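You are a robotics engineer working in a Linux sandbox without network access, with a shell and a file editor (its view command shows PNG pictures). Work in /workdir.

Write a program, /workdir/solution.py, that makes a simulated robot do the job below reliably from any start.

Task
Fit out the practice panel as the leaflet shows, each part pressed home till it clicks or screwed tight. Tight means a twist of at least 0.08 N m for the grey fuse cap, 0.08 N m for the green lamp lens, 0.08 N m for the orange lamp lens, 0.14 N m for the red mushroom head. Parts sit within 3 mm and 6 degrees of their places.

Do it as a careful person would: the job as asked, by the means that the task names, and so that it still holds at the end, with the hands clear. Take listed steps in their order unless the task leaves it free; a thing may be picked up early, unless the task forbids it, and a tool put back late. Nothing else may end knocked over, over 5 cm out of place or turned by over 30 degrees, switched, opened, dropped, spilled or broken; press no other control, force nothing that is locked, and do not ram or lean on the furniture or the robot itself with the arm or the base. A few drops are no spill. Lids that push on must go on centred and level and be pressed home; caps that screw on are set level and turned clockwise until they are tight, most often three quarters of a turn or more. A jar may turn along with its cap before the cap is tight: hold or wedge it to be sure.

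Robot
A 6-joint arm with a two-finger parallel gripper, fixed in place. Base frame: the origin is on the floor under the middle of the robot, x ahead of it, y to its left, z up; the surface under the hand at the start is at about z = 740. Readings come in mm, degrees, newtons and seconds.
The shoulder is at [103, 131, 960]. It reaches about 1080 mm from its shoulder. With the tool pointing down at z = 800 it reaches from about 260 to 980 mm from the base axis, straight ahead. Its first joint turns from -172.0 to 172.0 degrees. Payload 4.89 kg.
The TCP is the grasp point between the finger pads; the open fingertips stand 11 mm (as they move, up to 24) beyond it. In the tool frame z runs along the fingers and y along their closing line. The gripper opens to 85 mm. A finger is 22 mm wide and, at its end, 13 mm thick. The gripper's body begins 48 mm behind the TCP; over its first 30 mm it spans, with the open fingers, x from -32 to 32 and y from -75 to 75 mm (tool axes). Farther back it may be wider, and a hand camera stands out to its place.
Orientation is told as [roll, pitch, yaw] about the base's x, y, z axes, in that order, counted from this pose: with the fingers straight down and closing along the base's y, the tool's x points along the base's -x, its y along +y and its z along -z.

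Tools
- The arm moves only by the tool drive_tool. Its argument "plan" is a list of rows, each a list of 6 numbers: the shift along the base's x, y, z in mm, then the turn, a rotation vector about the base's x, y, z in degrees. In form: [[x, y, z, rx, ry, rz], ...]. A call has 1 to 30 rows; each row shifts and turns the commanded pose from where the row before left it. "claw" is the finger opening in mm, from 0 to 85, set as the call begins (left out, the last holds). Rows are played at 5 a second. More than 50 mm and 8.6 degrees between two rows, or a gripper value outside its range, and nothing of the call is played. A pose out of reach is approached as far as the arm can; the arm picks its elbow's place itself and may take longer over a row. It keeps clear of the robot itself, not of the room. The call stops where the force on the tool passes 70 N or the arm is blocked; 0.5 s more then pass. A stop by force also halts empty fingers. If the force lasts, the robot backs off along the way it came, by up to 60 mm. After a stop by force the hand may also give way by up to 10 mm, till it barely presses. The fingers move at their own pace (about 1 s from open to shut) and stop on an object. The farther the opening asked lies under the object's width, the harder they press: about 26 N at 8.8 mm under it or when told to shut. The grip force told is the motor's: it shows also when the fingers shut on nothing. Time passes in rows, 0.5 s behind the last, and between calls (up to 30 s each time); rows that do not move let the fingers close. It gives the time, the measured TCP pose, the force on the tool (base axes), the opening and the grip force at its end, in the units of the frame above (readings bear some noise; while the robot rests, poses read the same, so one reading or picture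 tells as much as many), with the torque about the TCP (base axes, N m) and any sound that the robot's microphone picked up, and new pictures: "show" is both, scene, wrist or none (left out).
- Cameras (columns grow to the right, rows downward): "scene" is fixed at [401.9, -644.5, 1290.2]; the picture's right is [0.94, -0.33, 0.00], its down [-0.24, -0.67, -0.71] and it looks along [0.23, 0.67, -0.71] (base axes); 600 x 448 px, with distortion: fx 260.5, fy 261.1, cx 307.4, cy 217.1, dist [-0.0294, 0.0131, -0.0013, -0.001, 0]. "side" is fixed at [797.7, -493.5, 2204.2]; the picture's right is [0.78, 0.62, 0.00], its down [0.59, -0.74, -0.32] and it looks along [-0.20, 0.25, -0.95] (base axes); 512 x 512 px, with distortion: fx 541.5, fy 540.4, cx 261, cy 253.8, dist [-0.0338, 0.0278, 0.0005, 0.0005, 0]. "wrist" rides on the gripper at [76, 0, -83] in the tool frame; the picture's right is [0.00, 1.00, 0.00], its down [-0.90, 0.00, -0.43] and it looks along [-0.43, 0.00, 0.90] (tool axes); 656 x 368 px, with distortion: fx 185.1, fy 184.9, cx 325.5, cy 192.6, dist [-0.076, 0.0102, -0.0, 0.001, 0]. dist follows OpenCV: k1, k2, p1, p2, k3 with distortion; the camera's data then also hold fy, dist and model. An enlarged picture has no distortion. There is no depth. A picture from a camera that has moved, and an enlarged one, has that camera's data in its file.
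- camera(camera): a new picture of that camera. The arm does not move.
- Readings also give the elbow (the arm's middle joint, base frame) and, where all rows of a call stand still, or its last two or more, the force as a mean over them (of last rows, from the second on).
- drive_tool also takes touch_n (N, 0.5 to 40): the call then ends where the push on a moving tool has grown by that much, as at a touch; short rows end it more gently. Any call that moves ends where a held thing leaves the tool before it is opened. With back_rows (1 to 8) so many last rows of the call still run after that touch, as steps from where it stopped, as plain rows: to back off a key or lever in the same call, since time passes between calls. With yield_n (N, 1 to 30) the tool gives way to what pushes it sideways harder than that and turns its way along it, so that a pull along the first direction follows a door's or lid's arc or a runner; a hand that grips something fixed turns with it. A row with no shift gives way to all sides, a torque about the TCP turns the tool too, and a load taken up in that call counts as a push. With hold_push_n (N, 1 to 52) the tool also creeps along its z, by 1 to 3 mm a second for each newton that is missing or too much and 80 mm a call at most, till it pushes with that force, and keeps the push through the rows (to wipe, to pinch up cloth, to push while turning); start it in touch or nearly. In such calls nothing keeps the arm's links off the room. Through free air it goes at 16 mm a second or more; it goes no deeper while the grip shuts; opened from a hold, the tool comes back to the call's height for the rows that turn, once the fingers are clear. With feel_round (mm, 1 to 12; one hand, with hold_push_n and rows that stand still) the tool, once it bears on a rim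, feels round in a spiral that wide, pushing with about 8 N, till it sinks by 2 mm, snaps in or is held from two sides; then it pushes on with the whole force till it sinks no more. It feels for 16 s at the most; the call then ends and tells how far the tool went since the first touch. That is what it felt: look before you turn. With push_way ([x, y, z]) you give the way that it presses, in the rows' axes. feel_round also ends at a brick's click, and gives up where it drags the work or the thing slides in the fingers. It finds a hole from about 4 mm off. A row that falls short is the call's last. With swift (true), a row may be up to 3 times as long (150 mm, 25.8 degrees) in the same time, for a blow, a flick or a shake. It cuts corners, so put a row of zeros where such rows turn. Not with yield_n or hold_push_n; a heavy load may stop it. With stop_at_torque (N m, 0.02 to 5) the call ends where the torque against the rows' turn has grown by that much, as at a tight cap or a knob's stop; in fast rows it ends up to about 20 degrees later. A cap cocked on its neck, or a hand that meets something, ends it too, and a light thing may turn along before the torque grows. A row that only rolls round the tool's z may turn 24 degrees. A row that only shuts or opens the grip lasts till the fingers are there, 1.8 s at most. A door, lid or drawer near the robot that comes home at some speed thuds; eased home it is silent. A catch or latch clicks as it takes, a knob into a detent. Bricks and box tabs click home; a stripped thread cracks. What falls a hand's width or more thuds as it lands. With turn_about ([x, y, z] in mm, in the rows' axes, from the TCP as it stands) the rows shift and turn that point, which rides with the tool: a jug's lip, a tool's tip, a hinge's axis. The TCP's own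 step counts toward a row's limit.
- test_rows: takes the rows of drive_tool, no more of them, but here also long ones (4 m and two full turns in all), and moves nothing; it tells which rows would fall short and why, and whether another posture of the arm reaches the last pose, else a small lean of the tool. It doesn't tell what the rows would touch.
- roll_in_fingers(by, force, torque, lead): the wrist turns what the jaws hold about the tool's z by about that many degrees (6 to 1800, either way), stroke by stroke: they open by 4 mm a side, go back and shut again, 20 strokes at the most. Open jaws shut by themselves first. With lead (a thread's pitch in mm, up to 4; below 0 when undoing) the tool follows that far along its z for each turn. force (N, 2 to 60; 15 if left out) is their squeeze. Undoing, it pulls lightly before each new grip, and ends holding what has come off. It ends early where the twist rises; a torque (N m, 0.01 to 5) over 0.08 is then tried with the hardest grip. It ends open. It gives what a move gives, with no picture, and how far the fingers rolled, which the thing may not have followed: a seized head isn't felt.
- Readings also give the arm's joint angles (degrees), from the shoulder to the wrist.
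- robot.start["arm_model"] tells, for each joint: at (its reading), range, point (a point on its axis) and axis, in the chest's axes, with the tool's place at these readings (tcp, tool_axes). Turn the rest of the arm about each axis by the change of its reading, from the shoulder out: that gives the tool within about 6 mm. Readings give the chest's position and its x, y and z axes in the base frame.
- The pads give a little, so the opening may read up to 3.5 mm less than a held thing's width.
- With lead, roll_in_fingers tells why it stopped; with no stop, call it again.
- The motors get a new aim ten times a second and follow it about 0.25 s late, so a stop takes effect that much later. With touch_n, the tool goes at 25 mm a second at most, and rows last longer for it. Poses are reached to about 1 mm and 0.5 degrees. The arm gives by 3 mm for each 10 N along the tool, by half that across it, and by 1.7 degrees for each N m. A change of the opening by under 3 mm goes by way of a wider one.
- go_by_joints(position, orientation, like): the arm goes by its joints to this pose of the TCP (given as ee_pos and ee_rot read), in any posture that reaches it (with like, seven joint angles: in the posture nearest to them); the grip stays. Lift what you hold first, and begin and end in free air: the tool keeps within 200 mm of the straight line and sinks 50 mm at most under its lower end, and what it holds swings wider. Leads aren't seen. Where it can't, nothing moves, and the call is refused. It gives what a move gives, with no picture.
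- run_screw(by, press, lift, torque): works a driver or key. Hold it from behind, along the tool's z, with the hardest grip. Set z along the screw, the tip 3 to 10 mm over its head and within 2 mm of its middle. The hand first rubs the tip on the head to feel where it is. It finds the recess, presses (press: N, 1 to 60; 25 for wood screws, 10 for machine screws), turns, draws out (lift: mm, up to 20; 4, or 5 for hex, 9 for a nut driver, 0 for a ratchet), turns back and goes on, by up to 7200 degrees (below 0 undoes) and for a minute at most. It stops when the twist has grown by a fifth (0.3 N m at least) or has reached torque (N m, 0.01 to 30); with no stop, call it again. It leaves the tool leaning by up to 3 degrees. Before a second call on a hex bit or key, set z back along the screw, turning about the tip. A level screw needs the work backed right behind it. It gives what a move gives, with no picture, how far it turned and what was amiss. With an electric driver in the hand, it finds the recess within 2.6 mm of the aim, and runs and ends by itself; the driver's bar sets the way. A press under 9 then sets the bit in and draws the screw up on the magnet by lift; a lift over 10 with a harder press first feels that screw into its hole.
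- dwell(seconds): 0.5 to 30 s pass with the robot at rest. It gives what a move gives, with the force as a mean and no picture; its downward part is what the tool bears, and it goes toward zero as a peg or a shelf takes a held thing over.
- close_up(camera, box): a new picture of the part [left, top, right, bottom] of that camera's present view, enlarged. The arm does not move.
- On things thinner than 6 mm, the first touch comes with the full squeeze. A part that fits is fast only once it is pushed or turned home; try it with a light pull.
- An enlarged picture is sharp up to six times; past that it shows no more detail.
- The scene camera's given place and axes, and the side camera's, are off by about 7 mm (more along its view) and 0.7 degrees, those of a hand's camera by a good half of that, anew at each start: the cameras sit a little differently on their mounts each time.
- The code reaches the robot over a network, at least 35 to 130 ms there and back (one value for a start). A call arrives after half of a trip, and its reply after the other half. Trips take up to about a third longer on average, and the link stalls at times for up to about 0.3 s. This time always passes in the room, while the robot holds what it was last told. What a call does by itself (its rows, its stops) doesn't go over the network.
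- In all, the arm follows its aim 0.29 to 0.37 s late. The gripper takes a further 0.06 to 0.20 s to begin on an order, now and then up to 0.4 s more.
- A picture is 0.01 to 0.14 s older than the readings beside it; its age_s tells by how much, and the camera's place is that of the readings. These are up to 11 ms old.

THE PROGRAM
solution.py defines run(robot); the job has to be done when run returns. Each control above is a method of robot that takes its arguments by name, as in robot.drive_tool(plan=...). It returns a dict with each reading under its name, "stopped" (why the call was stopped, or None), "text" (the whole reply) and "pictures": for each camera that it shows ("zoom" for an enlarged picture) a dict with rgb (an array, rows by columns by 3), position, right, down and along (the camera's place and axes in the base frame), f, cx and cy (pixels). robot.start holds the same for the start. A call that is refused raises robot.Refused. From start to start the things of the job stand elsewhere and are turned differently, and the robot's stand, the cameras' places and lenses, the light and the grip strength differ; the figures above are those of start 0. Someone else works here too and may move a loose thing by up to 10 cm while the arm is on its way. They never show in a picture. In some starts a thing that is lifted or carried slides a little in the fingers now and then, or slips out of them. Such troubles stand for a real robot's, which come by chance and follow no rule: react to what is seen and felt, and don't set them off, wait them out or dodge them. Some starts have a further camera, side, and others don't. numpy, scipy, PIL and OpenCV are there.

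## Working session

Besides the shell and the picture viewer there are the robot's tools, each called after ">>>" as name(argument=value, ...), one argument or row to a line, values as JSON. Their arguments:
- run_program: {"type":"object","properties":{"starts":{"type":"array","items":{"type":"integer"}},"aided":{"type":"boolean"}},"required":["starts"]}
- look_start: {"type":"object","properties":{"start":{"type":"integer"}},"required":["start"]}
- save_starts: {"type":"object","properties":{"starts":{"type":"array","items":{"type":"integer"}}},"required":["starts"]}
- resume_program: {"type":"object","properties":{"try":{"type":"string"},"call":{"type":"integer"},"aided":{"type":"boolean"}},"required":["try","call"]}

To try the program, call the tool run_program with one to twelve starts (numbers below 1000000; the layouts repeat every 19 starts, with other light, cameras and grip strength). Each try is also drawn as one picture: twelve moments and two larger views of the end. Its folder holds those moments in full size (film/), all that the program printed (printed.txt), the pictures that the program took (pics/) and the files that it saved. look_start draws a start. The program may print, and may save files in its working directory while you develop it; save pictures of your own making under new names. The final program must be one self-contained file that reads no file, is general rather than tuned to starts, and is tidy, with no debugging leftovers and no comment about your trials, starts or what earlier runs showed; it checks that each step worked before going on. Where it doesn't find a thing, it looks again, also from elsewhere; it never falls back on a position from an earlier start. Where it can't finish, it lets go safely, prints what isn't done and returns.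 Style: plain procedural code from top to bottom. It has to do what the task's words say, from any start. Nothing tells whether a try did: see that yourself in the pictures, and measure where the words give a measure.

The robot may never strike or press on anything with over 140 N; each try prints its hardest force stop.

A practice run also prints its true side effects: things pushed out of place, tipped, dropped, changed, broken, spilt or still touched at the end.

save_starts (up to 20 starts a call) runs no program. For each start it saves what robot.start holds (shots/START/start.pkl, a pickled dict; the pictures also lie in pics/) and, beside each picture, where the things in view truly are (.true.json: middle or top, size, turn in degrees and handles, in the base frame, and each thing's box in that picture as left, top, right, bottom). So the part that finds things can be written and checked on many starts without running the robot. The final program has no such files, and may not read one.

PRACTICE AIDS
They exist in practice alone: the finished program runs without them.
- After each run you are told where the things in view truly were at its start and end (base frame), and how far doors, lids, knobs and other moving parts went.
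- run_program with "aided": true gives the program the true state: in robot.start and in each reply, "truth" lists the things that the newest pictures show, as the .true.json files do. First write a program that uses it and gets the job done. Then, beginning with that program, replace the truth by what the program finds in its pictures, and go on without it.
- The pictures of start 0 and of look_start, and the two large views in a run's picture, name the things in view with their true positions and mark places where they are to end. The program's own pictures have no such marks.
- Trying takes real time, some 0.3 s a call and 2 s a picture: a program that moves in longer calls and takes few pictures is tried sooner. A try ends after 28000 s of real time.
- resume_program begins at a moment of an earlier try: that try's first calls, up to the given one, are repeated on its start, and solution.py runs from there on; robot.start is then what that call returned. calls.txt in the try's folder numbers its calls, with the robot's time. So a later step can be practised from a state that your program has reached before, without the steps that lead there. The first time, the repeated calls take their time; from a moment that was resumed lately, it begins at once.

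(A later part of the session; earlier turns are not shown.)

View /tmp/a.png

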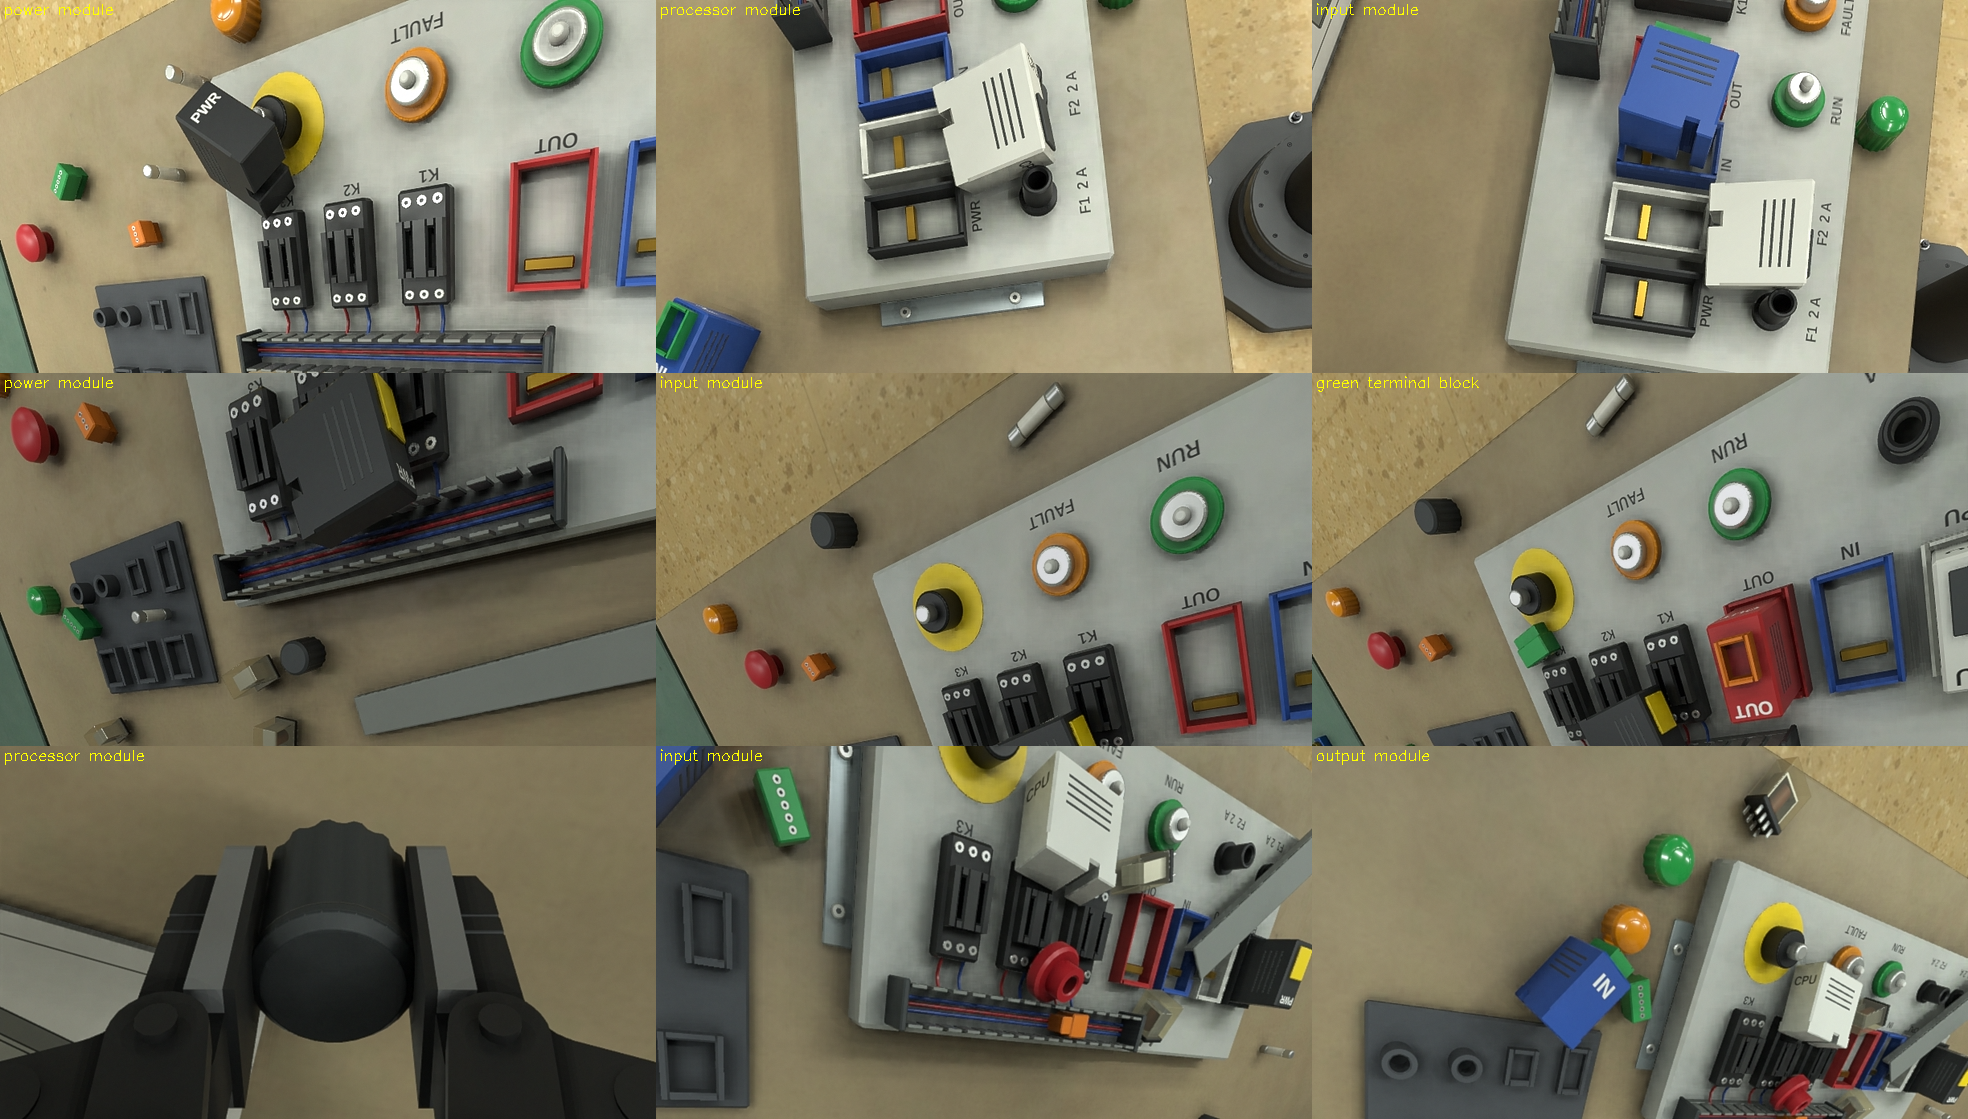

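```bash
cd /workdir; ls; wc -l src/*; cat dev/mk.sh; cat dev/wrap.py; cat src/1_geometry.py src/2_models.py
```

```text
dev
pics
runs
shots
solution.py
src
start0
   85 src/1_geometry.py
  226 src/2_models.py
  248 src/3_vision.py
  234 src/4_arm.py
  136 src/5_looking.py
  213 src/6_finding.py
  238 src/7_gripping.py
  122 src/8_fitting.py
  129 src/9_run.py
 1631 total
cd /workdir; cat src/[0-9]*.py > solution.py; [ "$1" = final ] || cat dev/wrap.py >> solution.py; python3 -m pyflakes solution.py 2>/dev/null | head; wc -l solution.py


# ======== development wrapper
import pickle as _pk, time as _time, traceback as _tb
DBG = {'views': []}
_photograph = photograph
def photograph(world, point, width):
    v = _photograph(world, point, width); v['n'] = len(DBG['views']); DBG['views'].append(_slim(v)); return v
def _slim(o):
    if isinstance(o, dict): return {k: _slim(v) for k, v in o.items() if k not in ('robot', 'coarse', 'tones', 'maps', 'pictures') and not (k == 'rgb' and 'n' in o)}
    if isinstance(o, (list, tuple)): return [_slim(v) for v in o]
    return o
def _fmt(a):
    if isinstance(a, (float, np.floating)): return f'{a:.2f}'
    if isinstance(a, (np.ndarray, list, tuple)): return '[' + ' '.join(_fmt(v) for v in a) + ']'
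    return str(a)
_log = []
def LOG(*a):
    w = DBG.get('world'); _log.append(f"{w['reading']['t']:.0f}s c{_calls[0]} p{len(DBG['views'])} " + ' '.join(_fmt(v) for v in a))
    open('log.txt', 'a').write(_log[-1] + '\n')
_print = print
def print(*a): LOG('PRINT', *a); _print(*a)
_calls = [0]
class _Count:
    def __init__(s, r): s._r = r; s.start = r.start; s.Refused = r.Refused
    def __getattr__(s, n):
        def f(**k):
            _calls[0] += 1; r = getattr(s._r, n)(**k)
            if r.get('stopped') or r.get('heard'): LOG('  !', n, str(r.get('stopped'))[:110], r.get('heard'), r.get('ee_pos'), r.get('force'), r.get('gripper_width'))
            return r
        return f
_run = run
def run(robot):
    t = _time.time(), _time.process_time()
    try: _run(_Count(robot))
    except Exception: LOG(_tb.format_exc()); _print(_tb.format_exc()[-400:])
    _pk.dump(_slim(DBG), open('dbg.pkl', 'wb'))
    _print('real', round(_time.time() - t[0]), 'cpu', round(_time.process_time() - t[1]), 'pics', len(DBG['views']))
"""Fits out the practice panel as its leaflet shows.

The wrist camera finds the panel, is calibrated on it, and surveys the bench by matching solid
models of the parts to its pictures. Each part is then measured from close by, picked up, checked
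in the hand, and pressed or screwed home. A part that lies on its side or out of reach is first
stood on a free spot. Lengths are in mm, angles in degrees, forces in N; poses are 4 x 4 matrices.
"""
import itertools
import math
import re

import cv2
import numpy as np
from scipy.optimize import least_squares
from scipy.spatial import ConvexHull
from scipy.spatial.transform import Rotation


# ---------------------------------------------------------------- poses

UP = np.array([0.0, 0.0, 1.0])
STILL = [0.0] * 6


def shift(x=0.0, y=0.0, z=0.0):
    pose = np.eye(4)
    pose[:3, 3] = x, y, z
    return pose


def turn(axis, degrees):
    i, j = {"x": (1, 2), "y": (2, 0), "z": (0, 1)}[axis]
    c, s = math.cos(math.radians(degrees)), math.sin(math.radians(degrees))
    pose = np.eye(4)
    pose[[i, i, j, j], [i, j, i, j]] = c, -s, s, c
    return pose


def frame(position, x_axis, z_axis):
    """The pose with this z axis whose x axis is as near as can be to the given one."""
    z = unit(z_axis)
    x = unit(x_axis - z * (z @ x_axis))
    pose = shift(*position)
    pose[:3, :3] = np.c_[x, np.cross(z, x), z]
    return pose


def nudge(change):
    pose = shift(*change[:3])
    pose[:3, :3] = Rotation.from_rotvec(change[3:6], degrees=True).as_matrix()
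    return pose


def moved(pose, change):
    """The pose shifted along, and turned in place about, the axes that it is given in."""
    result = nudge(np.r_[0, 0, 0, change[3:6]]) @ pose
    result[:3, 3] = pose[:3, 3] + change[:3]
    return result


def difference(start, end):
    rotation = Rotation.from_matrix(end[:3, :3] @ start[:3, :3].T)
    return np.r_[end[:3, 3] - start[:3, 3], rotation.as_rotvec(degrees=True)]


def inverse(pose):
    return np.linalg.inv(pose)


def apply(pose, points):
    return np.asarray(points, float) @ pose[:3, :3].T + pose[:3, 3]


def length(vector):
    return float(np.linalg.norm(vector))


def unit(vectors):
    return vectors / np.linalg.norm(vectors, axis=-1, keepdims=True)


def angle_between(a, b):
    return math.degrees(math.acos(np.clip(unit(a) @ unit(b), -1, 1)))


# ---------------------------------------------------------------- what the things look like
# A shape is a list of convex bodies, each a colour and its corners. A part's shape stands on
# z = 0, turned as it sits in the panel. The panel's x runs to its back and its y to its left.

def block(colour, x, y, size_x, size_y, bottom, top, bevel=0.0):
    insets = bevel * (1 - np.eye(3)) if bevel else np.zeros((1, 3))
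    half = np.array([size_x, size_y, top - bottom]) / 2
    signs = np.array(list(itertools.product((-1, 1), repeat=3)))
    return [(colour, np.vstack([(x, y, (bottom + top) / 2) + signs * (half - inset) for inset in insets]))]


def walls(colour, x, y, size_x, size_y, bottom, top, wall):
    bodies = []
    for side in (-1, 1):
        bodies += block(colour, x, y + side * (size_y - wall) / 2, size_x, wall, bottom, top)
        bodies += block(colour, x + side * (size_x - wall) / 2, y, wall, size_y - 2 * wall, bottom, top)
    return bodies


def lathe(colour, x, y, *profile):
    """A round body from (radius, height) pairs."""
    sides = 32 if profile[0][0] > 4 else 20
    angles = np.arange(sides) * 2 * np.pi / sides
    ring = np.c_[np.cos(angles), np.sin(angles), np.zeros(sides)] * 2 / (1 + np.cos(np.pi / sides))
    return [(colour, np.vstack([ring * radius + (x, y, z) for radius, z in profile]))]


def module_shape(colour, top):
    return block(colour, 0, 0, 56, 30, 5, 56, 1.5) + block(colour, 0, 0, 56, 30, 0, 7) + top


def terminal_shape(colour, size, screws):
    bodies = block(colour, 0, 0, size, 17, 8.2, 24.3, 1) + block(colour, 0, 0, size - 1.8, 11.3, 0, 9.2)
    for i in range(screws):
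        bodies += lathe("steel", (i - (screws - 1) / 2) * 5.2, 0, (1.8, 24.3), (1.8, 24.6))
    return bodies


def relay_shape():
    bodies = block("veiled black", 0, 0, 28, 21, 7, 9.8) + lathe("copper", 0, 0, (5.9, 13), (5.9, 31.2))
    bodies += block("veiled steel", 0, 0, 20.6, 12.8, 31.2, 32.7)
    for side in (-1, 1):
        bodies += block("veiled steel", 9.55 * side, 0, 1.5, 12.8, 10, 31.2)
    return bodies + block("unseen", 0, 0, 28, 21, 9.8, 41) + block("unseen", 0, 0, 20, 12, 0, 7)


def fuse_shape():
    return (lathe("steel", 0, 0, (4.9, 0), (4.9, 9)) + lathe("white", 0, 0, (4.7, 9), (4.7, 29))
            + lathe("steel", 0, 0, (4.9, 29), (4.9, 37.3), (4.2, 38)))


def cap_shape(colour, bore, *profile):
    return lathe(colour, 0, 0, *profile) + lathe(colour, 0, 0, (bore, -0.05), (bore, 0.05))


def lens_shape(colour):
    return cap_shape(colour, 11.5, (14.8, 0), (15, 14), (13.55, 19.5), (8, 23))


def mushroom_shape():
    return cap_shape("red", 6.5, (12, 0), (12, 13.8)) + lathe("red", 0, 0, (19.9, 13.8), (19.9, 21.8), (15.8, 25.9), (6, 28))


def panel_shape():
    bodies = block("white", -3, 0, 210, 410, -3, 30, 3)
    for i, colour in enumerate(("black", "white", "blue", "red")):
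        bodies += walls(colour, 15, 165 - 50 * i, 64, 38, 30, 43.85, 3.5)
        bodies += block("yellow", 18.65 + 5 * i, 165 - 50 * i, 5.8, 22.5, 30, 35.7)
    for y in (-50, -100, -150):
        bodies += block("black", 20, y, 65.9, 30, 28, 43.7, 1.95) + block("black", 20, y, 31.2, 26.4, 41.7, 51.7)
        for dx, dy in itertools.product((-26, 26), (-9, 0, 9)):
            bodies += lathe("steel", 20 + dx, y + dy, (2.75, 44.4), (2.75, 44.65))
    for y in (160, 95):
        bodies += lathe("black", -65, y, (12, 30), (12, 34.3), (11.5, 34.8)) + lathe("black", -65, y, (9, 34.8), (9, 51.65))
        bodies += lathe("black", -65, y, (5.5, 51.6), (5.5, 51.7))
    for y, colour in ((15, "green"), (-55, "orange")):
        bodies += lathe(colour, -65, y, (16.9, 30), (16.9, 36.9), (16.1, 37.7))
        bodies += lathe("white", -65, y, (10.9, 37.7), (10.9, 44.75), (10.3, 45.35))
        bodies += lathe("unseen", -65, y, (5, 45), (5, 54))
    bodies += lathe("yellow", -65, -145, (30, 29.9), (30, 30.05))
    bodies += lathe("black", -65, -145, (13.9, 30), (13.9, 48.8), (13.3, 49.4))
    bodies += lathe("steel", -65, -145, (6, 49.4), (6, 59.7), (5.2, 60.5))
    for side in (-1, 1):
        bodies += block("dark", 83, -85 + 103.05 * side, 31.8, 4, 28, 58.7, 0.8)
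        bodies += block("dark", 83 + 11.75 * side, -85, 1.5, 202, 30, 55.5)
        bodies += block("unseen", -3, 212 * side, 122, 20, 0, 6)
    return bodies


def tray_shape():
    bodies = block("dark", 0, 0, 133.4, 158.3, -2, 6, 1.5)
    for y in (-50, 0, 50):
        bodies += walls("dark", 40.7, y, 38, 31, 6, 15.7, 3)
    bodies += walls("dark", -34.2, 59, 38, 21, 6, 12, 3) + walls("dark", -34.2, 20, 28, 21, 6, 12, 3)
    return bodies + lathe("dark", -34.2, -21.4, (10, 6), (10, 19.6)) + lathe("dark", -34.2, -61.3, (10, 6), (10, 19.6))


def leaflet_shape():
    return [("paper", np.array([(x, y, z) for y in (-207, 207) for x, z in ((0, 0), (150, 263), (192, 0))], float))]


SHAPES = {
    "panel": panel_shape(),
    "tray": tray_shape(),
    "leaflet": leaflet_shape(),
    "power module": module_shape("black", block("yellow", -10, 0, 26, 20, 55, 57.3, 0.3)),
    "processor module": module_shape("white", block("dark", -10, 0, 26, 20, 55, 57.3, 0.3)),
    "input module": module_shape("blue", walls("green", -8, 0, 34, 18, 56, 64, 2.5)),
    "output module": module_shape("red", walls("orange", -8, 0, 23.6, 18, 56, 64, 2.5)),
    "green terminal block": terminal_shape("green", 30, 5),
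    "orange terminal block": terminal_shape("orange", 19.6, 3),
    "relay": relay_shape(),
    "duct cover": block("grey", 0, 0, 31, 200, 0, 9.5, 0.6),
    "fuse": fuse_shape(),
    "fuse cap": cap_shape("dark", 9.5, (12.8, 0), (12.9, 26), (10.8, 28)),
    "mushroom head": mushroom_shape(),
    "orange lens": lens_shape("orange"),
    "green lens": lens_shape("green"),
}


def sample_edges(corners, hull, spacing):
    """Rows of point, direction, both faces' normals and weight along a body's edges."""
    rows, normals = [], hull.equations[:, :3]
    for face, neighbours in enumerate(hull.neighbors):
        for k, other in enumerate(neighbours):
            if other > face and normals[face] @ normals[other] < 0.9999:
                a, b = corners[np.delete(hull.simplices[face], k)]
                span = length(b - a)
                count = max(1, round(span / spacing))
                rest = np.r_[(b - a) / span, normals[face], normals[other], span / count / spacing]
                rows += [np.r_[a + (b - a) * (i + 0.5) / count, rest] for i in range(count)]
    return np.array(rows)


def sample_faces(corners, hull, spacing):
    """Rows of point and normal, spread evenly over a body's faces."""
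    triangles = corners[hull.simplices]
    sides = triangles[:, 1:] - triangles[:, :1]
    areas = np.cumsum(np.linalg.norm(np.cross(sides[:, 0], sides[:, 1]), axis=1) / 2)
    index = np.arange(max(1, round(areas[-1] / spacing ** 2))) + 0.5
    face = np.searchsorted(areas, index / len(index) * areas[-1])
    shares = index[:, None] * (0.75488, 0.56984) % 1
    shares = np.where(shares.sum(1, keepdims=True) > 1, 1 - shares, shares)
    return np.c_[triangles[face, 0] + (shares[:, :, None] * sides[face]).sum(1), hull.equations[face, :3]]


def build_model(shape):
    """What is needed to find a thing in pictures and to keep clear of it."""
    corners = np.vstack([points for _, points in shape])
    low, high = corners.min(0), corners.max(0)
    spacing = math.sqrt(length(high - low)) / 5
    edges, faces, colours, planes, spheres, skin = [], [], [], [], [], []
    for colour, points in shape:
        hull, middle = ConvexHull(points), points.mean(0)
        skin += [sample_edges(points, hull, 6)[:, :3], sample_faces(points, hull, 12)[:, :3]]
        planes.append(np.unique(hull.equations.round(5), axis=0))
        spheres.append(np.r_[middle, np.linalg.norm(points - middle, axis=1).max()])
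        if colour != "unseen":
            edges.append(sample_edges(points, hull, spacing))
            faces.append(sample_faces(points, hull, 2 * spacing))
            colours += [colour] * len(faces[-1])
    skin = np.vstack(skin)
    return {"edges": np.vstack(edges), "faces": np.vstack(faces), "colours": np.array(colours), "planes": planes,
            "spheres": np.array(spheres), "opaque": np.array([colour != "unseen" for colour, _ in shape]),
            "skin": skin[np.unique((skin / 2.5).round(), axis=0, return_index=True)[1]],
            "corners": corners[ConvexHull(corners).vertices], "middle": (low + high) / 2, "size": high - low, "aspects": {}}


DOWN, ON_END, ON_SIDE, UPSIDE_DOWN = (0, 0, -1), (1, 0, 0), (0, 1, 0), (0, 0, 1)

# colour, patch: a part shows as a patch of this colour, at least this wide.
# turns: how often it looks the same in a full turn (0: it is round). rests: the sides that it can lie on.
# widths: what the fingers close on, by the grip's turn about the part's axis, the best first.
# tips: the fingertips' heights on the standing part, the best first. waist: the height at which a slanted grip takes it.
# along: the places along a long part at which it can be lifted or pressed.
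# depth: how far over its seat it starts to go in. push: the force that puts it there.
# lead, torque, travel: its thread's pitch, the twist to tighten it with, and how far down the thread takes it.
MODULE = dict(patch=18, turns=1, rests=(DOWN, ON_END, ON_SIDE, (-1, 0, 0), (0, -1, 0), UPSIDE_DOWN),
              widths={90: 56, 0: 30}, tips=(30, 38), waist=32, depth=14, push=25)
BOX = dict(patch=7, turns=2, rests=(DOWN, ON_END, ON_SIDE, UPSIDE_DOWN))
TERMINAL = dict(BOX, tips=(11, 13), waist=16, depth=8, push=14)
ROUND = dict(patch=11, turns=0, rests=(DOWN, ON_END, UPSIDE_DOWN), push=5)
LENS = dict(ROUND, widths={0: 30}, tips=(5,), waist=9, depth=16, lead=1.5, torque=0.12, travel=2.9)
PARTS = {
    "tray": dict(colour="dark", patch=70, turns=1, rests=(DOWN,)),
    "input module": dict(MODULE, colour="blue"),
    "output module": dict(MODULE, colour="red"),
    "power module": dict(MODULE, colour="black"),
    "processor module": dict(MODULE, colour="white"),
    "duct cover": dict(BOX, colour="grey", patch=35, rests=(DOWN,), widths={90: 31}, tips=(1.5, 3), waist=5,
                       along=(0, 75, -75), depth=9, push=10),
    "mushroom head": dict(ROUND, colour="red", rests=(DOWN, ON_END, (0.868, 0, -0.497), UPSIDE_DOWN), widths={0: 39.8},
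                          tips=(7, 11), waist=18, depth=11, lead=1.5, torque=0.2, travel=4.5),
    "orange lens": dict(LENS, colour="orange"),
    "green lens": dict(LENS, colour="green"),
    "green terminal block": dict(TERMINAL, colour="green", widths={90: 30, 0: 17}),
    "orange terminal block": dict(TERMINAL, colour="orange", widths={90: 19.6, 0: 17}),
    "fuse cap": dict(ROUND, colour="dark", widths={0: 25.8}, tips=(11, 15), waist=15, depth=23, lead=2, torque=0.12, travel=3.8),
    "relay": dict(BOX, colour="veiled steel", widths={90: 28, 0: 21}, tips=(17, 24), waist=25, depth=7, push=25),
    "fuse": dict(ROUND, colour="white", patch=5, rests=(DOWN, ON_END), widths={0: 9.8}, tips=(25,), waist=22, depth=22),
}

# The leaflet's steps in order: the part, its seat on the panel, and the step that it builds on.
STEPS = [
    ("power module", (15, 165, 30), None),
    ("processor module", (15, 115, 30), None),
    ("input module", (15, 65, 30), None),
    ("output module", (15, 15, 30), None),
    ("green terminal block", (7, 65, 86), 2),
    ("orange terminal block", (7, 15, 86), 3),
    ("relay", (20, -50, 45), None),
    ("relay", (20, -100, 45), None),
    ("relay", (20, -150, 45), None),
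    ("duct cover", (83, -85, 51), None),
    ("fuse", (-65, 160, 30), None),
    ("fuse", (-65, 95, 30), None),
    ("fuse cap", (-65, 160, 45), 10),
    ("fuse cap", (-65, 95, 45), 11),
    ("mushroom head", (-65, -145, 50), None),
    ("orange lens", (-65, -55, 38.5), None),
    ("green lens", (-65, 15, 38.5), None),
]
MODELS = {kind: build_model(shape) for kind, shape in SHAPES.items()}
```

```bash
cd /workdir; cat src/3_vision.py src/4_arm.py
```

```text
# ---------------------------------------------------------------- matching models to pictures

# Each colour beside the bench top's: log of red / green, of blue / green and of brightness,
# then how far its hue and its brightness may stray.
COLOURS = {
    "bench": (0.00, 0.00, -0.10, 0.018, 0.30),
    "red": (0.88, 0.20, -0.60, 0.15, 0.40),
    "orange": (0.42, -0.70, -0.30, 0.17, 0.40),
    "yellow": (0.02, -1.10, 0.00, 0.18, 0.30),
    "green": (-0.80, -0.33, -0.55, 0.18, 0.40),
    "blue": (-0.37, 0.68, -0.65, 0.12, 0.40),
    "black": (-0.09, 0.17, -1.10, 0.04, 0.28),
    "dark": (-0.11, 0.19, -0.70, 0.04, 0.25),
    "grey": (-0.12, 0.20, -0.15, 0.04, 0.25),
    "steel": (-0.08, 0.14, -0.05, 0.04, 0.35),
    "white": (-0.09, 0.16, 0.15, 0.04, 0.25),
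    "paper": (-0.09, 0.16, 0.10, 0.04, 0.35),
    "veiled black": (-0.05, 0.08, -0.70, 0.03, 0.30),
    "veiled steel": (-0.06, 0.07, -0.05, 0.03, 0.30),
    "copper": (0.08, 0.05, -0.55, 0.04, 0.25),
}
BENCH_HUE = np.array([0.087, -0.235])
DIRECTIONS = 8


def pixel(view, points):
    seen = (points - view["pose"][:3, 3]) @ view["pose"][:3, :3]
    return view["f"] * seen[..., :2] / np.maximum(seen[..., 2:], 1) + view["centre"]


def in_picture(view, pixels, margin=4):
    height, width = view["rgb"].shape[:2]
    return ((pixels > margin) & (pixels < (width - 1 - margin, height - 1 - margin))).all(-1)


def point_at(view, pixels, z):
    """Where the line of sight through the pixels comes down to this height."""
    flat = (np.asarray(pixels, float) - view["centre"]) / view["f"]
    rays = np.concatenate([flat, np.ones_like(flat[..., :1])], -1) @ view["pose"][:3, :3].T
    return view["pose"][:3, 3] + rays * (z - view["pose"][2, 3]) / np.minimum(rays[..., 2:], -0.05)


def tones(rgb):
    return cv2.GaussianBlur(16 * np.sqrt(rgb.astype(np.float32) + 4), (0, 0), 0.8)


def hues(rgb):
    """Log of red / green, of blue / green and of brightness, less the bench top's."""
    logs = np.log(cv2.GaussianBlur(rgb.astype(np.float32), (0, 0), 0.6) + 12)
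    values = np.dstack([logs[..., 0] - logs[..., 1], logs[..., 2] - logs[..., 1], (logs[..., 0] + logs[..., 1] + logs[..., 2]) / 3])
    sample = values[::3, ::3].reshape(-1, 3)
    bench = np.r_[BENCH_HUE, np.median(sample[:, 2])]
    for reach in (0.08, 0.05, 0.03):
        alike = np.linalg.norm(sample[:, :2] - bench[:2], axis=1) < reach
        if alike.mean() > 0.03:
            bench = np.median(sample[alike], axis=0)
    return values - bench.astype(np.float32)


def feature_maps(rgb):
    """How strong an edge each pixel has in each direction, then how likely it is of each colour, from 0 to 255."""
    channels, maps = cv2.split(tones(rgb)), []
    slopes = [(cv2.Sobel(channel, -1, 1, 0) / 8, cv2.Sobel(channel, -1, 0, 1) / 8) for channel in channels]
    across = [np.sqrt(sum((du * math.sin(angle) - dv * math.cos(angle)) ** 2 for du, dv in slopes))
              for angle in np.arange(DIRECTIONS) * math.pi / DIRECTIONS]
    for i in range(DIRECTIONS):
        edge = np.maximum(across[i] - across[i - DIRECTIONS // 2], 0)
        maps.append(cv2.GaussianBlur(edge / (edge + 5), (0, 0), 0.7))
    red, blue, light = cv2.split(hues(rgb))
    likeness = [np.exp(-(((red - r) ** 2 + (blue - b) ** 2) / hue ** 2 + ((light - lit) / shade) ** 2).clip(0, 80) / 4)
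                for r, b, lit, hue, shade in COLOURS.values()]
    maps += [like / (like + likeness[0] + 0.1) for like in likeness]
    return np.uint8(255 * np.array(maps))


def coarse(view, grain):
    """The view with pixels about this many mm wide, and with its feature maps."""
    scale = view["grain"] / grain if view["grain"] < 0.8 * grain else 1.0
    if scale not in view["coarse"]:
        rgb = cv2.resize(view["rgb"], None, fx=scale, fy=scale, interpolation=cv2.INTER_AREA)
        view["coarse"][scale] = dict(view, rgb=rgb, f=view["f"] * scale, centre=(view["centre"] + 0.5) * scale - 0.5,
                                     grain=view["grain"] / scale, tones=tones(rgb), maps=feature_maps(rgb), coarse={})
    return view["coarse"][scale]


def hidden(model, points, eye):
    """Which points the model's bodies hide from the eye, all in the model's axes."""
    result, rays = np.zeros(len(points), bool), unit(eye - points)
    middles, radii = model["spheres"][:, :3], model["spheres"][:, 3:]
    squares = (middles ** 2).sum(1, keepdims=True) - 2 * middles @ points.T + (points ** 2).sum(1)
    close = squares - (middles @ rays.T - (points * rays).sum(1)).clip(0) ** 2 < radii ** 2
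    for i in np.flatnonzero(close.any(1) & model["opaque"]):
        planes, near = model["planes"][i], close[i] & ~result
        depth = points[near] @ planes[:, :3].T + planes[:, 3] + 0.03
        rate = rays[near] @ planes[:, :3].T
        crossing = -depth / np.where(abs(rate) < 1e-9, 1e-9, rate)
        inward = rate <= -1e-9
        result[near] = np.where(inward, crossing, 0).max(1).clip(0) < np.where(inward, 1e9, crossing).min(1)
    return result


def hidden_by(things, points, view):
    """Which points the things hide from the view."""
    result = np.zeros(len(points), bool)
    for thing in things:
        back = inverse(thing["pose"])
        result |= hidden(MODELS[thing["kind"]], apply(back, points), apply(back, view["pose"][:3, 3]))
    return result


def visible_edges(model, eye):
    """The outlines and sharp creases that show from the eye."""
    edges = model["edges"]
    rays = eye - edges[:, :3]
    first, second = (rays * edges[:, 6:9]).sum(1) > 0, (rays * edges[:, 9:12]).sum(1) > 0
    sharp = (edges[:, 6:9] * edges[:, 9:12]).sum(1) < 0.8
    edges = edges[(first != second) | (first & sharp)]
    return edges[~hidden(model, edges[:, :3], eye)]


def aspect(model, eye):
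    """A thinned set of the edges, and of the coloured points, that show from about this side."""
    side = tuple((5 * unit(eye - model["middle"])).round())
    if side not in model["aspects"]:
        eye = model["middle"] + 400 * unit(np.array(side))
        count = int(60 + length(model["size"]))
        edges, faces = visible_edges(model, eye), model["faces"]
        shares = np.cumsum(edges[:, 12].clip(0, 1))
        edges = edges[np.searchsorted(shares, (np.arange(count) + 0.5) / count * shares[-1])]
        facing = (unit(eye - faces[:, :3]) * faces[:, 3:]).sum(1).clip(0)
        shares = np.cumsum(facing * ~hidden(model, faces[:, :3], eye))
        chosen = np.searchsorted(shares, (np.arange(count) + 0.5) / count * shares[-1])
        layers = [DIRECTIONS + list(COLOURS).index(name) for name in model["colours"][chosen]]
        model["aspects"][side] = edges, faces[chosen, :3], np.array(layers)
    return model["aspects"][side]


def agreement(kind, pose, view, offsets):
    """How well the edges and the colours of a coarse view agree with the pose under each level shift."""
    model = MODELS[kind]
    edges, faces, layers = aspect(model, apply(inverse(pose), view["pose"][:3, 3]))
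    pixels = pixel(view, apply(pose, np.vstack([edges[:, :3], faces])))
    along = pixel(view, apply(pose, edges[:, :3] + edges[:, 3:6])) - pixels[:len(edges)]
    directions = (np.arctan2(along[:, 1], along[:, 0]) / np.pi * DIRECTIONS).round().astype(int) % DIRECTIONS
    middle = pixel(view, apply(pose, model["middle"]) + np.eye(3) * (1, 1, 0))
    steps = (offsets @ (middle[:2] - middle[2])).round().astype(int)
    _, height, width = view["maps"].shape
    u, v = pixels.round().astype(int).T
    index = (np.r_[directions, layers] * height + v) * width + u + (steps[:, 1] * width + steps[:, 0])[:, None]
    inside = in_picture(view, pixels).reshape(2, -1)
    values = view["maps"].take(index, mode="clip").reshape(len(offsets), 2, -1)
    return np.einsum("ijk,jk->ij", values, np.float32(inside / 255)) / np.maximum(inside.sum(1), 0.6 * len(edges))


def search(kind, poses, views, span, step):
    """Each pose shifted to where it agrees best with the coarse views, as (score, pose), best first."""
    line = np.arange(-span, span + 0.01, step)
    offsets = np.array(list(itertools.product(line, line)))
    found = []
    for pose in poses:
        scores = np.mean([agreement(kind, pose, view, offsets).prod(1) for view in views], axis=0)
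        found.append((math.sqrt(scores.max()), shift(*offsets[scores.argmax()]) @ pose))
    return sorted(found, key=lambda entry: -entry[0])


def trace(kind, pose, view, reach, screens=()):
    """Looks across each visible edge for the picture's own edge, up to reach pixels to either side."""
    edges = visible_edges(MODELS[kind], apply(inverse(pose), view["pose"][:3, 3]))
    points = apply(pose, edges[:, :3])
    edges = edges[in_picture(view, pixel(view, points)) & ~hidden_by(screens, points, view)]
    if len(edges) < 10:
        return None
    pixels = pixel(view, apply(pose, edges[:, :3]))
    along = unit(pixel(view, apply(pose, edges[:, :3] + edges[:, 3:6])) - pixels)
    across = along[:, ::-1] * (1, -1)
    steps = np.arange(-reach - 1, reach + 1.25, 0.5)
    places = pixels[:, None] + steps[:, None] * across[:, None]
    profile = sum(cv2.remap(view["tones"], np.float32(places + side * along[:, None]), None, cv2.INTER_LINEAR,
                            borderMode=cv2.BORDER_REPLICATE) for side in (-1.5, 0, 1.5)) / 3
    slope = np.linalg.norm(profile[:, 2:] - profile[:, :-2], axis=2)
    before, middle, after, steps = slope[:, :-2], slope[:, 1:-1], slope[:, 2:], steps[2:-2]
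    merit = ((middle >= before) & (middle > after)) * middle / (middle + 8) * np.exp(-0.5 * (steps / (0.6 * reach)) ** 2)
    best = np.arange(len(edges)), merit.argmax(1)
    a, b, c = before[best], middle[best], after[best]
    seen = (merit[best] > 0) & (b > 2.5)
    miss = np.where(seen, steps[best[1]] + 0.25 * (a - c) / np.minimum(a - 2 * b + c, -1e-6), 0)
    return {"view": view, "points": edges[:, :3], "pixels": pixels + across * miss[:, None], "across": across,
            "miss": miss, "share": edges[:, 12].clip(0, 1), "strength": seen * b / (b + 10)}


def misses(traced, pose, camera):
    """The weighted distances in pixels between the model's edges and the traced ones."""
    pixels = pixel(dict(traced["view"], pose=camera), apply(pose, traced["points"]))
    return ((pixels - traced["pixels"]) * traced["across"]).sum(1) * np.sqrt(traced["strength"] * traced["share"])


def refine(kind, pose, views, freedom, reaches, screens=()):
    """Fits the pose to the views' edges; freedom's rows are the shifts and turns that it may make."""
    for reach in reaches:
        traces = [traced for traced in (trace(kind, pose, view, reach, screens) for view in views) if traced]

        def errors(amounts):
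            trial = moved(pose, amounts @ freedom)
            return np.concatenate([misses(t, trial, t["view"]["pose"]) for t in traces] + [0.1 * amounts])

        amounts = least_squares(errors, np.zeros(len(freedom)), loss="cauchy", f_scale=reach / 5, max_nfev=8).x
        pose = moved(pose, amounts @ freedom)
    return pose


def fit_quality(kind, pose, views, screens=()):
    """For each view, the share of the model's visible edges that lie on an edge of the picture."""
    shares = []
    for view in views:
        traced = trace(kind, pose, view, 3, screens)
        hit = np.minimum(traced["strength"] * 2.5, 1) * np.exp(-0.5 * traced["miss"] ** 2) if traced else None
        shares.append(float(np.average(hit, weights=traced["share"])) if traced else 0.0)
    return shares


def looks_alike(first, second):
    a, b = np.array(COLOURS.get(first, COLOURS["steel"])), np.array(COLOURS[second])
    return first == "paper" or length(a[:2] - b[:2]) < 2 * (a[3] + b[3]) and abs(a[2] - b[2]) < 0.62


def covered(view, things, colour=None, rim=0.0):
    """The pixels on the things, or up to rim mm from them; with a colour, only on their bodies that look like it."""
    mask = np.zeros(view["rgb"].shape[:2], np.uint8)
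    for thing in things:
        for name, corners in SHAPES[thing["kind"]]:
            if colour is None or looks_alike(name, colour):
                pixels = pixel(view, apply(thing["pose"], corners))
                if abs(pixels).max() < 1e4:
                    cv2.fillConvexPoly(mask, cv2.convexHull(pixels.round().astype(np.int32)), 1)
    return cv2.dilate(mask, np.ones((2 * round(rim / view["grain"]) + 1,) * 2, np.uint8)) > 0


def colour_map(view, colour):
    return view["maps"][DIRECTIONS + list(COLOURS).index(colour)] / np.float32(255)


def patches(view, colour, least, explained=False):
    """The middles of a coarse view's patches of this colour that are at least so many mm wide, leaving out explained pixels."""
    mask = np.uint8((colour_map(view, colour) > 0.55) & np.logical_not(explained))
    _, _, stats, middles = cv2.connectedComponentsWithStats(cv2.morphologyEx(mask, cv2.MORPH_OPEN, np.ones((3, 3), np.uint8)))
    return middles[1:][stats[1:, cv2.CC_STAT_AREA] * view["grain"] ** 2 > least ** 2]


# ---------------------------------------------------------------- the arm and the room round it

UPPER_ARM, FOREARM, SIDESTEP, WRIST, HAND = 425.0, 392.0, 134.0, 100.0, 242.0
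ROLL_LIMIT = 168.0


def wrist_axes(world, position, pointing):
    """The wrist's centre, the arm plane's outward and sideways axes, and the fifth joint's axis."""
    centre = position - HAND * pointing
    x, y, _ = centre - world["shoulder"]
    waist = math.atan2(y, x) - math.asin(SIDESTEP / max(math.hypot(x, y), SIDESTEP))
    outward, sideways = np.array([math.cos(waist), math.sin(waist), 0]), np.array([-math.sin(waist), math.cos(waist), 0])
    return centre, outward, sideways, unit(np.cross(pointing, sideways) + 1e-9)


def roll_of(world, pose):
    """The last joint's angle at this pose of the tool."""
    axis = wrist_axes(world, pose[:3, 3], pose[:3, 2])[3]
    return math.degrees(math.atan2(-pose[:3, 0] @ np.cross(pose[:3, 2], axis), -pose[:3, 0] @ axis))


def rolled_pose(world, position, pointing, roll):
    return frame(position, -wrist_axes(world, position, pointing)[3], pointing) @ turn("z", roll)


def links(world, pose):
    """Points along the wrist and forearm at this pose of the tool; None where the arm can't take it."""
    centre, outward, sideways, axis = wrist_axes(world, pose[:3, 3], pose[:3, 2])
    joint = centre - WRIST * axis - SIDESTEP * sideways
    out, up = (joint - world["shoulder"]) @ outward, joint[2] - world["shoulder"][2]
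    span = math.hypot(out, up)
    if not (230 < span < UPPER_ARM + FOREARM - 5 and out > 110 and abs(pose[:3, 2] @ sideways) < 0.93):
        return None
    rise = math.atan2(up, out) + math.acos((span ** 2 + UPPER_ARM ** 2 - FOREARM ** 2) / (2 * span * UPPER_ARM))
    elbow = world["shoulder"] + UPPER_ARM * (math.cos(rise) * outward + math.sin(rise) * UP)
    return np.array([centre, centre + 60 * pose[:3, 2], centre - WRIST * axis, joint, (3 * joint + elbow) / 4])


def reachable(world, pose):
    return links(world, pose) is not None and abs(roll_of(world, pose)) < ROLL_LIMIT


def fingertip(width):
    """How far the fingertips stand beyond the TCP at this opening."""
    return 11 + (math.sqrt(57.15 ** 2 - (width / 2 - 5) ** 2) - 43.1) * 13 / 14


def hand_boxes(opening, gap=0.0):
    """Boxes (lowest x, y, z, highest x, y, z) round one half of the hand, its fingers anywhere from gap to opening."""
    tip = fingertip(max(gap, 10.0))
    return np.array([(-11, gap / 2, -40, 11, opening / 2 + 15, tip),
                     (-15, gap / 2, -50, 15, opening / 2 + 33, tip - 35),
                     (-20, 0, -90, 20, 75, tip - 58),
                     (-40, 0, -190, 40, 45, -48),
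                     (38, 0, -110, 100, 26, -60)], float)


def placed_things(world, without=None):
    return [thing for thing in world["things"] if thing is not without and thing["pose"] is not None]


def obstacles(world, without=None):
    """Points all over everything that stands on the bench."""
    things = placed_things(world, without)
    return np.vstack([np.zeros((1, 3))] + [apply(thing["pose"], MODELS[thing["kind"]]["skin"]) for thing in things])


def height_over_bench(world, pose, boxes):
    """How high each of the hand's boxes is above the bench."""
    middles, halves = (boxes[:, :3] + boxes[:, 3:]) / 2, (boxes[:, 3:] - boxes[:, :3]) / 2
    slope = np.array([pose[2, 0], -abs(pose[2, 1]), pose[2, 2]])
    return pose[2, 3] + middles @ slope - halves @ abs(slope) - world["bench"]


def clearance(world, pose, boxes, points):
    """The least distance, up to 30 mm, from the hand and arm to the points; negative if out of reach."""
    arm = links(world, pose)
    if arm is None:
        return -100.0
    tall = points[points[:, 2] > arm[:, 2].min() - 90]
    room = min(30.0, np.linalg.norm(tall[:, None] - arm, axis=2).min(initial=1e3) - 60, arm[:, 2].min() - 60 - world["bench"])
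    local = (points[((points - pose[:3, 3]) ** 2).sum(1) < 230 ** 2] - pose[:3, 3]) @ pose[:3, :3]
    local[:, 1] = abs(local[:, 1])
    local = local[((local > boxes[:, :3].min(0) - 30) & (local < boxes[:, 3:].max(0) + 30)).all(1)][:, None]
    outside = np.maximum(boxes[:, :3] - local, local - boxes[:, 3:])
    distances = np.linalg.norm(outside.clip(0), axis=2) + np.minimum(outside.max(2), 0)
    return min(room, distances.min(initial=1e3))


def free_air(world, pose, boxes, points):
    """The room round the hand, counting on a part to stand anywhere on the bench."""
    return min(clearance(world, pose, boxes, points), height_over_bench(world, pose, boxes).min() - 48)


def listen(world, reply):
    """Keeps track of whether the last thing heard was a catch taking or a catch letting go."""
    for sound in re.findall("snap|click|pop", str(reply.get("heard"))):
        world["latched"] = sound != "pop"
    return reply


def note(world, reply):
    """Keeps the robot's latest reading, and notices if the held part is gone."""
    world["reading"], held = listen(world, reply), world["held"]
    if held and reply["gripper_width"] < held["width"] - 6:
        world["held"] = None
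        held["thing"].update(pose=None, last_seen=hand_pose(world)[:3, 3])
        raise RuntimeError("it slipped out of the fingers")
    return reply


def hand_pose(world):
    reading = world["reading"]
    pose = shift(*reading["ee_pos"])
    pose[:3, :3] = Rotation.from_euler("xyz", reading["ee_rot"], degrees=True).as_matrix()
    return pose @ turn("y", 180)


def drive(world, rows, **options):
    world["opening"] = options.get("claw", world["opening"])
    try:
        return note(world, world["robot"].drive_tool(plan=[[float(v) for v in row] for row in rows], **options))
    except world["robot"].Refused as refusal:
        raise RuntimeError(f"the move was refused: {refusal}") from refusal


def follow(world, poses, **options):
    """Drives through the poses and comes to rest; tells why it stopped short, if it did."""
    rows = [difference(a, b) for a, b in zip([hand_pose(world)] + poses, poses)] + [STILL] * 2
    calls = math.ceil(len(rows) / 30)
    for part in np.array_split(np.array(rows), calls):
        if drive(world, part, **options)["stopped"]:
            break
    return world["reading"]["stopped"]


def glide(world, goal, step=40.0, **options):
    """Moves straight to a pose nearby."""
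    start = hand_pose(world)
    change = difference(start, goal)
    count = max(1, math.ceil(length(change[:3]) / step), math.ceil(length(change[3:]) / 8))
    return follow(world, [moved(start, change * (i + 1) / count) for i in range(count)], **options)


def settle(world, goal):
    """Works off what the arm's friction has left of the way to the pose."""
    for _ in range(3):
        change = difference(hand_pose(world), goal)
        if length(change[:3]) > 0.3 or length(change[3:]) > 0.3:
            glide(world, goal)


def stretch(world, start, end):
    """Poses a row apart on the straight way between two, turning so that the last joint stays in its range."""
    rolls = roll_of(world, start), roll_of(world, end)
    count = max(1, math.ceil(length(end[:3, 3] - start[:3, 3]) / 45), math.ceil(length(difference(start, end)[3:]) / 8))
    while True:
        poses = []
        for share in (np.arange(count) + 1) / count:
            mixed = start + share * (end - start)
            poses.append(rolled_pose(world, mixed[:3, 3], unit(mixed[:3, 2]), rolls[0] + share * (rolls[1] - rolls[0])))
        worst = max(length(difference(a, b)[3:]) for a, b in zip([start] + poses, poses))
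        if worst < 8.3 or count > 150:
            return poses
        count = math.ceil(count * worst / 8)


def raised(world, pose, z, inward):
    """The pose at another height, drawn toward the robot by at least so much, and as far as its reach needs."""
    toward = unit((world["shoulder"] - pose[:3, 3]) * (1, 1, 0))
    for amount in range(inward, inward + 300, 20):
        result = rolled_pose(world, np.r_[pose[:2, 3], z] + amount * toward, pose[:3, 2], roll_of(world, pose))
        if links(world, result) is not None:
            return result
    return shift(z=z - pose[2, 3]) @ pose


def laden_boxes(kind, grip, width):
    """The hand's boxes with one more round the part that it holds."""
    corners = apply(grip, MODELS[kind]["corners"])
    corners[:, 1] = abs(corners[:, 1])
    return np.vstack([hand_boxes(width), np.r_[corners.min(0) * (1, 0, 1), corners.max(0)]])


def moving_boxes(world):
    held = world["held"]
    return laden_boxes(held["thing"]["kind"], held["grip"], held["width"]) if held else hand_boxes(world["opening"])


def stand_off(world, pose, way, boxes, points):
    """The pose drawn back this way till the hand is in free air, as far as the arm reaches."""
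    result = shift(*way * 45) @ pose
    for distance in range(45, 160, 15):
        drawn = shift(*way * distance) @ pose
        if not reachable(world, drawn):
            break
        result = drawn
        if free_air(world, drawn, boxes, points) >= 22:
            break
    return result


def plan_route(world, goal):
    """Poses that lead to the goal clear of everything, going no higher than is needed; None if there are none."""
    start, boxes, points = hand_pose(world), moving_boxes(world), obstacles(world)

    ends = [free_air(world, pose, boxes, points) for pose in (start, goal)]
    level = max(start[2, 3], goal[2, 3])
    detours = [[]] + [[raised(world, pose, level + lift, inward) for pose in (start, goal)]
                      for inward in (0, 80, 200) for lift in (0, 30, 60, 100, 160, 240)]
    for wanted in (22.0, 10.0, 3.0):
        for detour in detours:
            corners = [start] + detour + [goal]
            poses = [pose for a, b in zip(corners, corners[1:]) if length(difference(a, b)) > 0.01 for pose in stretch(world, a, b)]
            checked = (moved(a, difference(a, b) * share) for a, b in zip([start] + poses, poses) for share in (0.5, 1))
            if all(free_air(world, pose, boxes, points) >= min(wanted, ends[0] - 1 + length((pose - start)[:3, 3]) / 8,
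                                                               ends[1] - 1 + length((pose - goal)[:3, 3]) / 8) for pose in checked):
                return poses
    return None


def travel(world, goal, **options):
    """Goes to the pose through free air."""
    world["opening"] = max(world["opening"], options.get("claw", 0))
    route = plan_route(world, goal)
    if route is None:
        raise RuntimeError("no clear way for the hand")
    stopped = follow(world, route, **options)
    if stopped:
        raise RuntimeError(f"the hand was stopped on its way: {stopped}")
    if length(difference(hand_pose(world), goal)) > 8:
        raise RuntimeError("the hand fell short of its goal")
```

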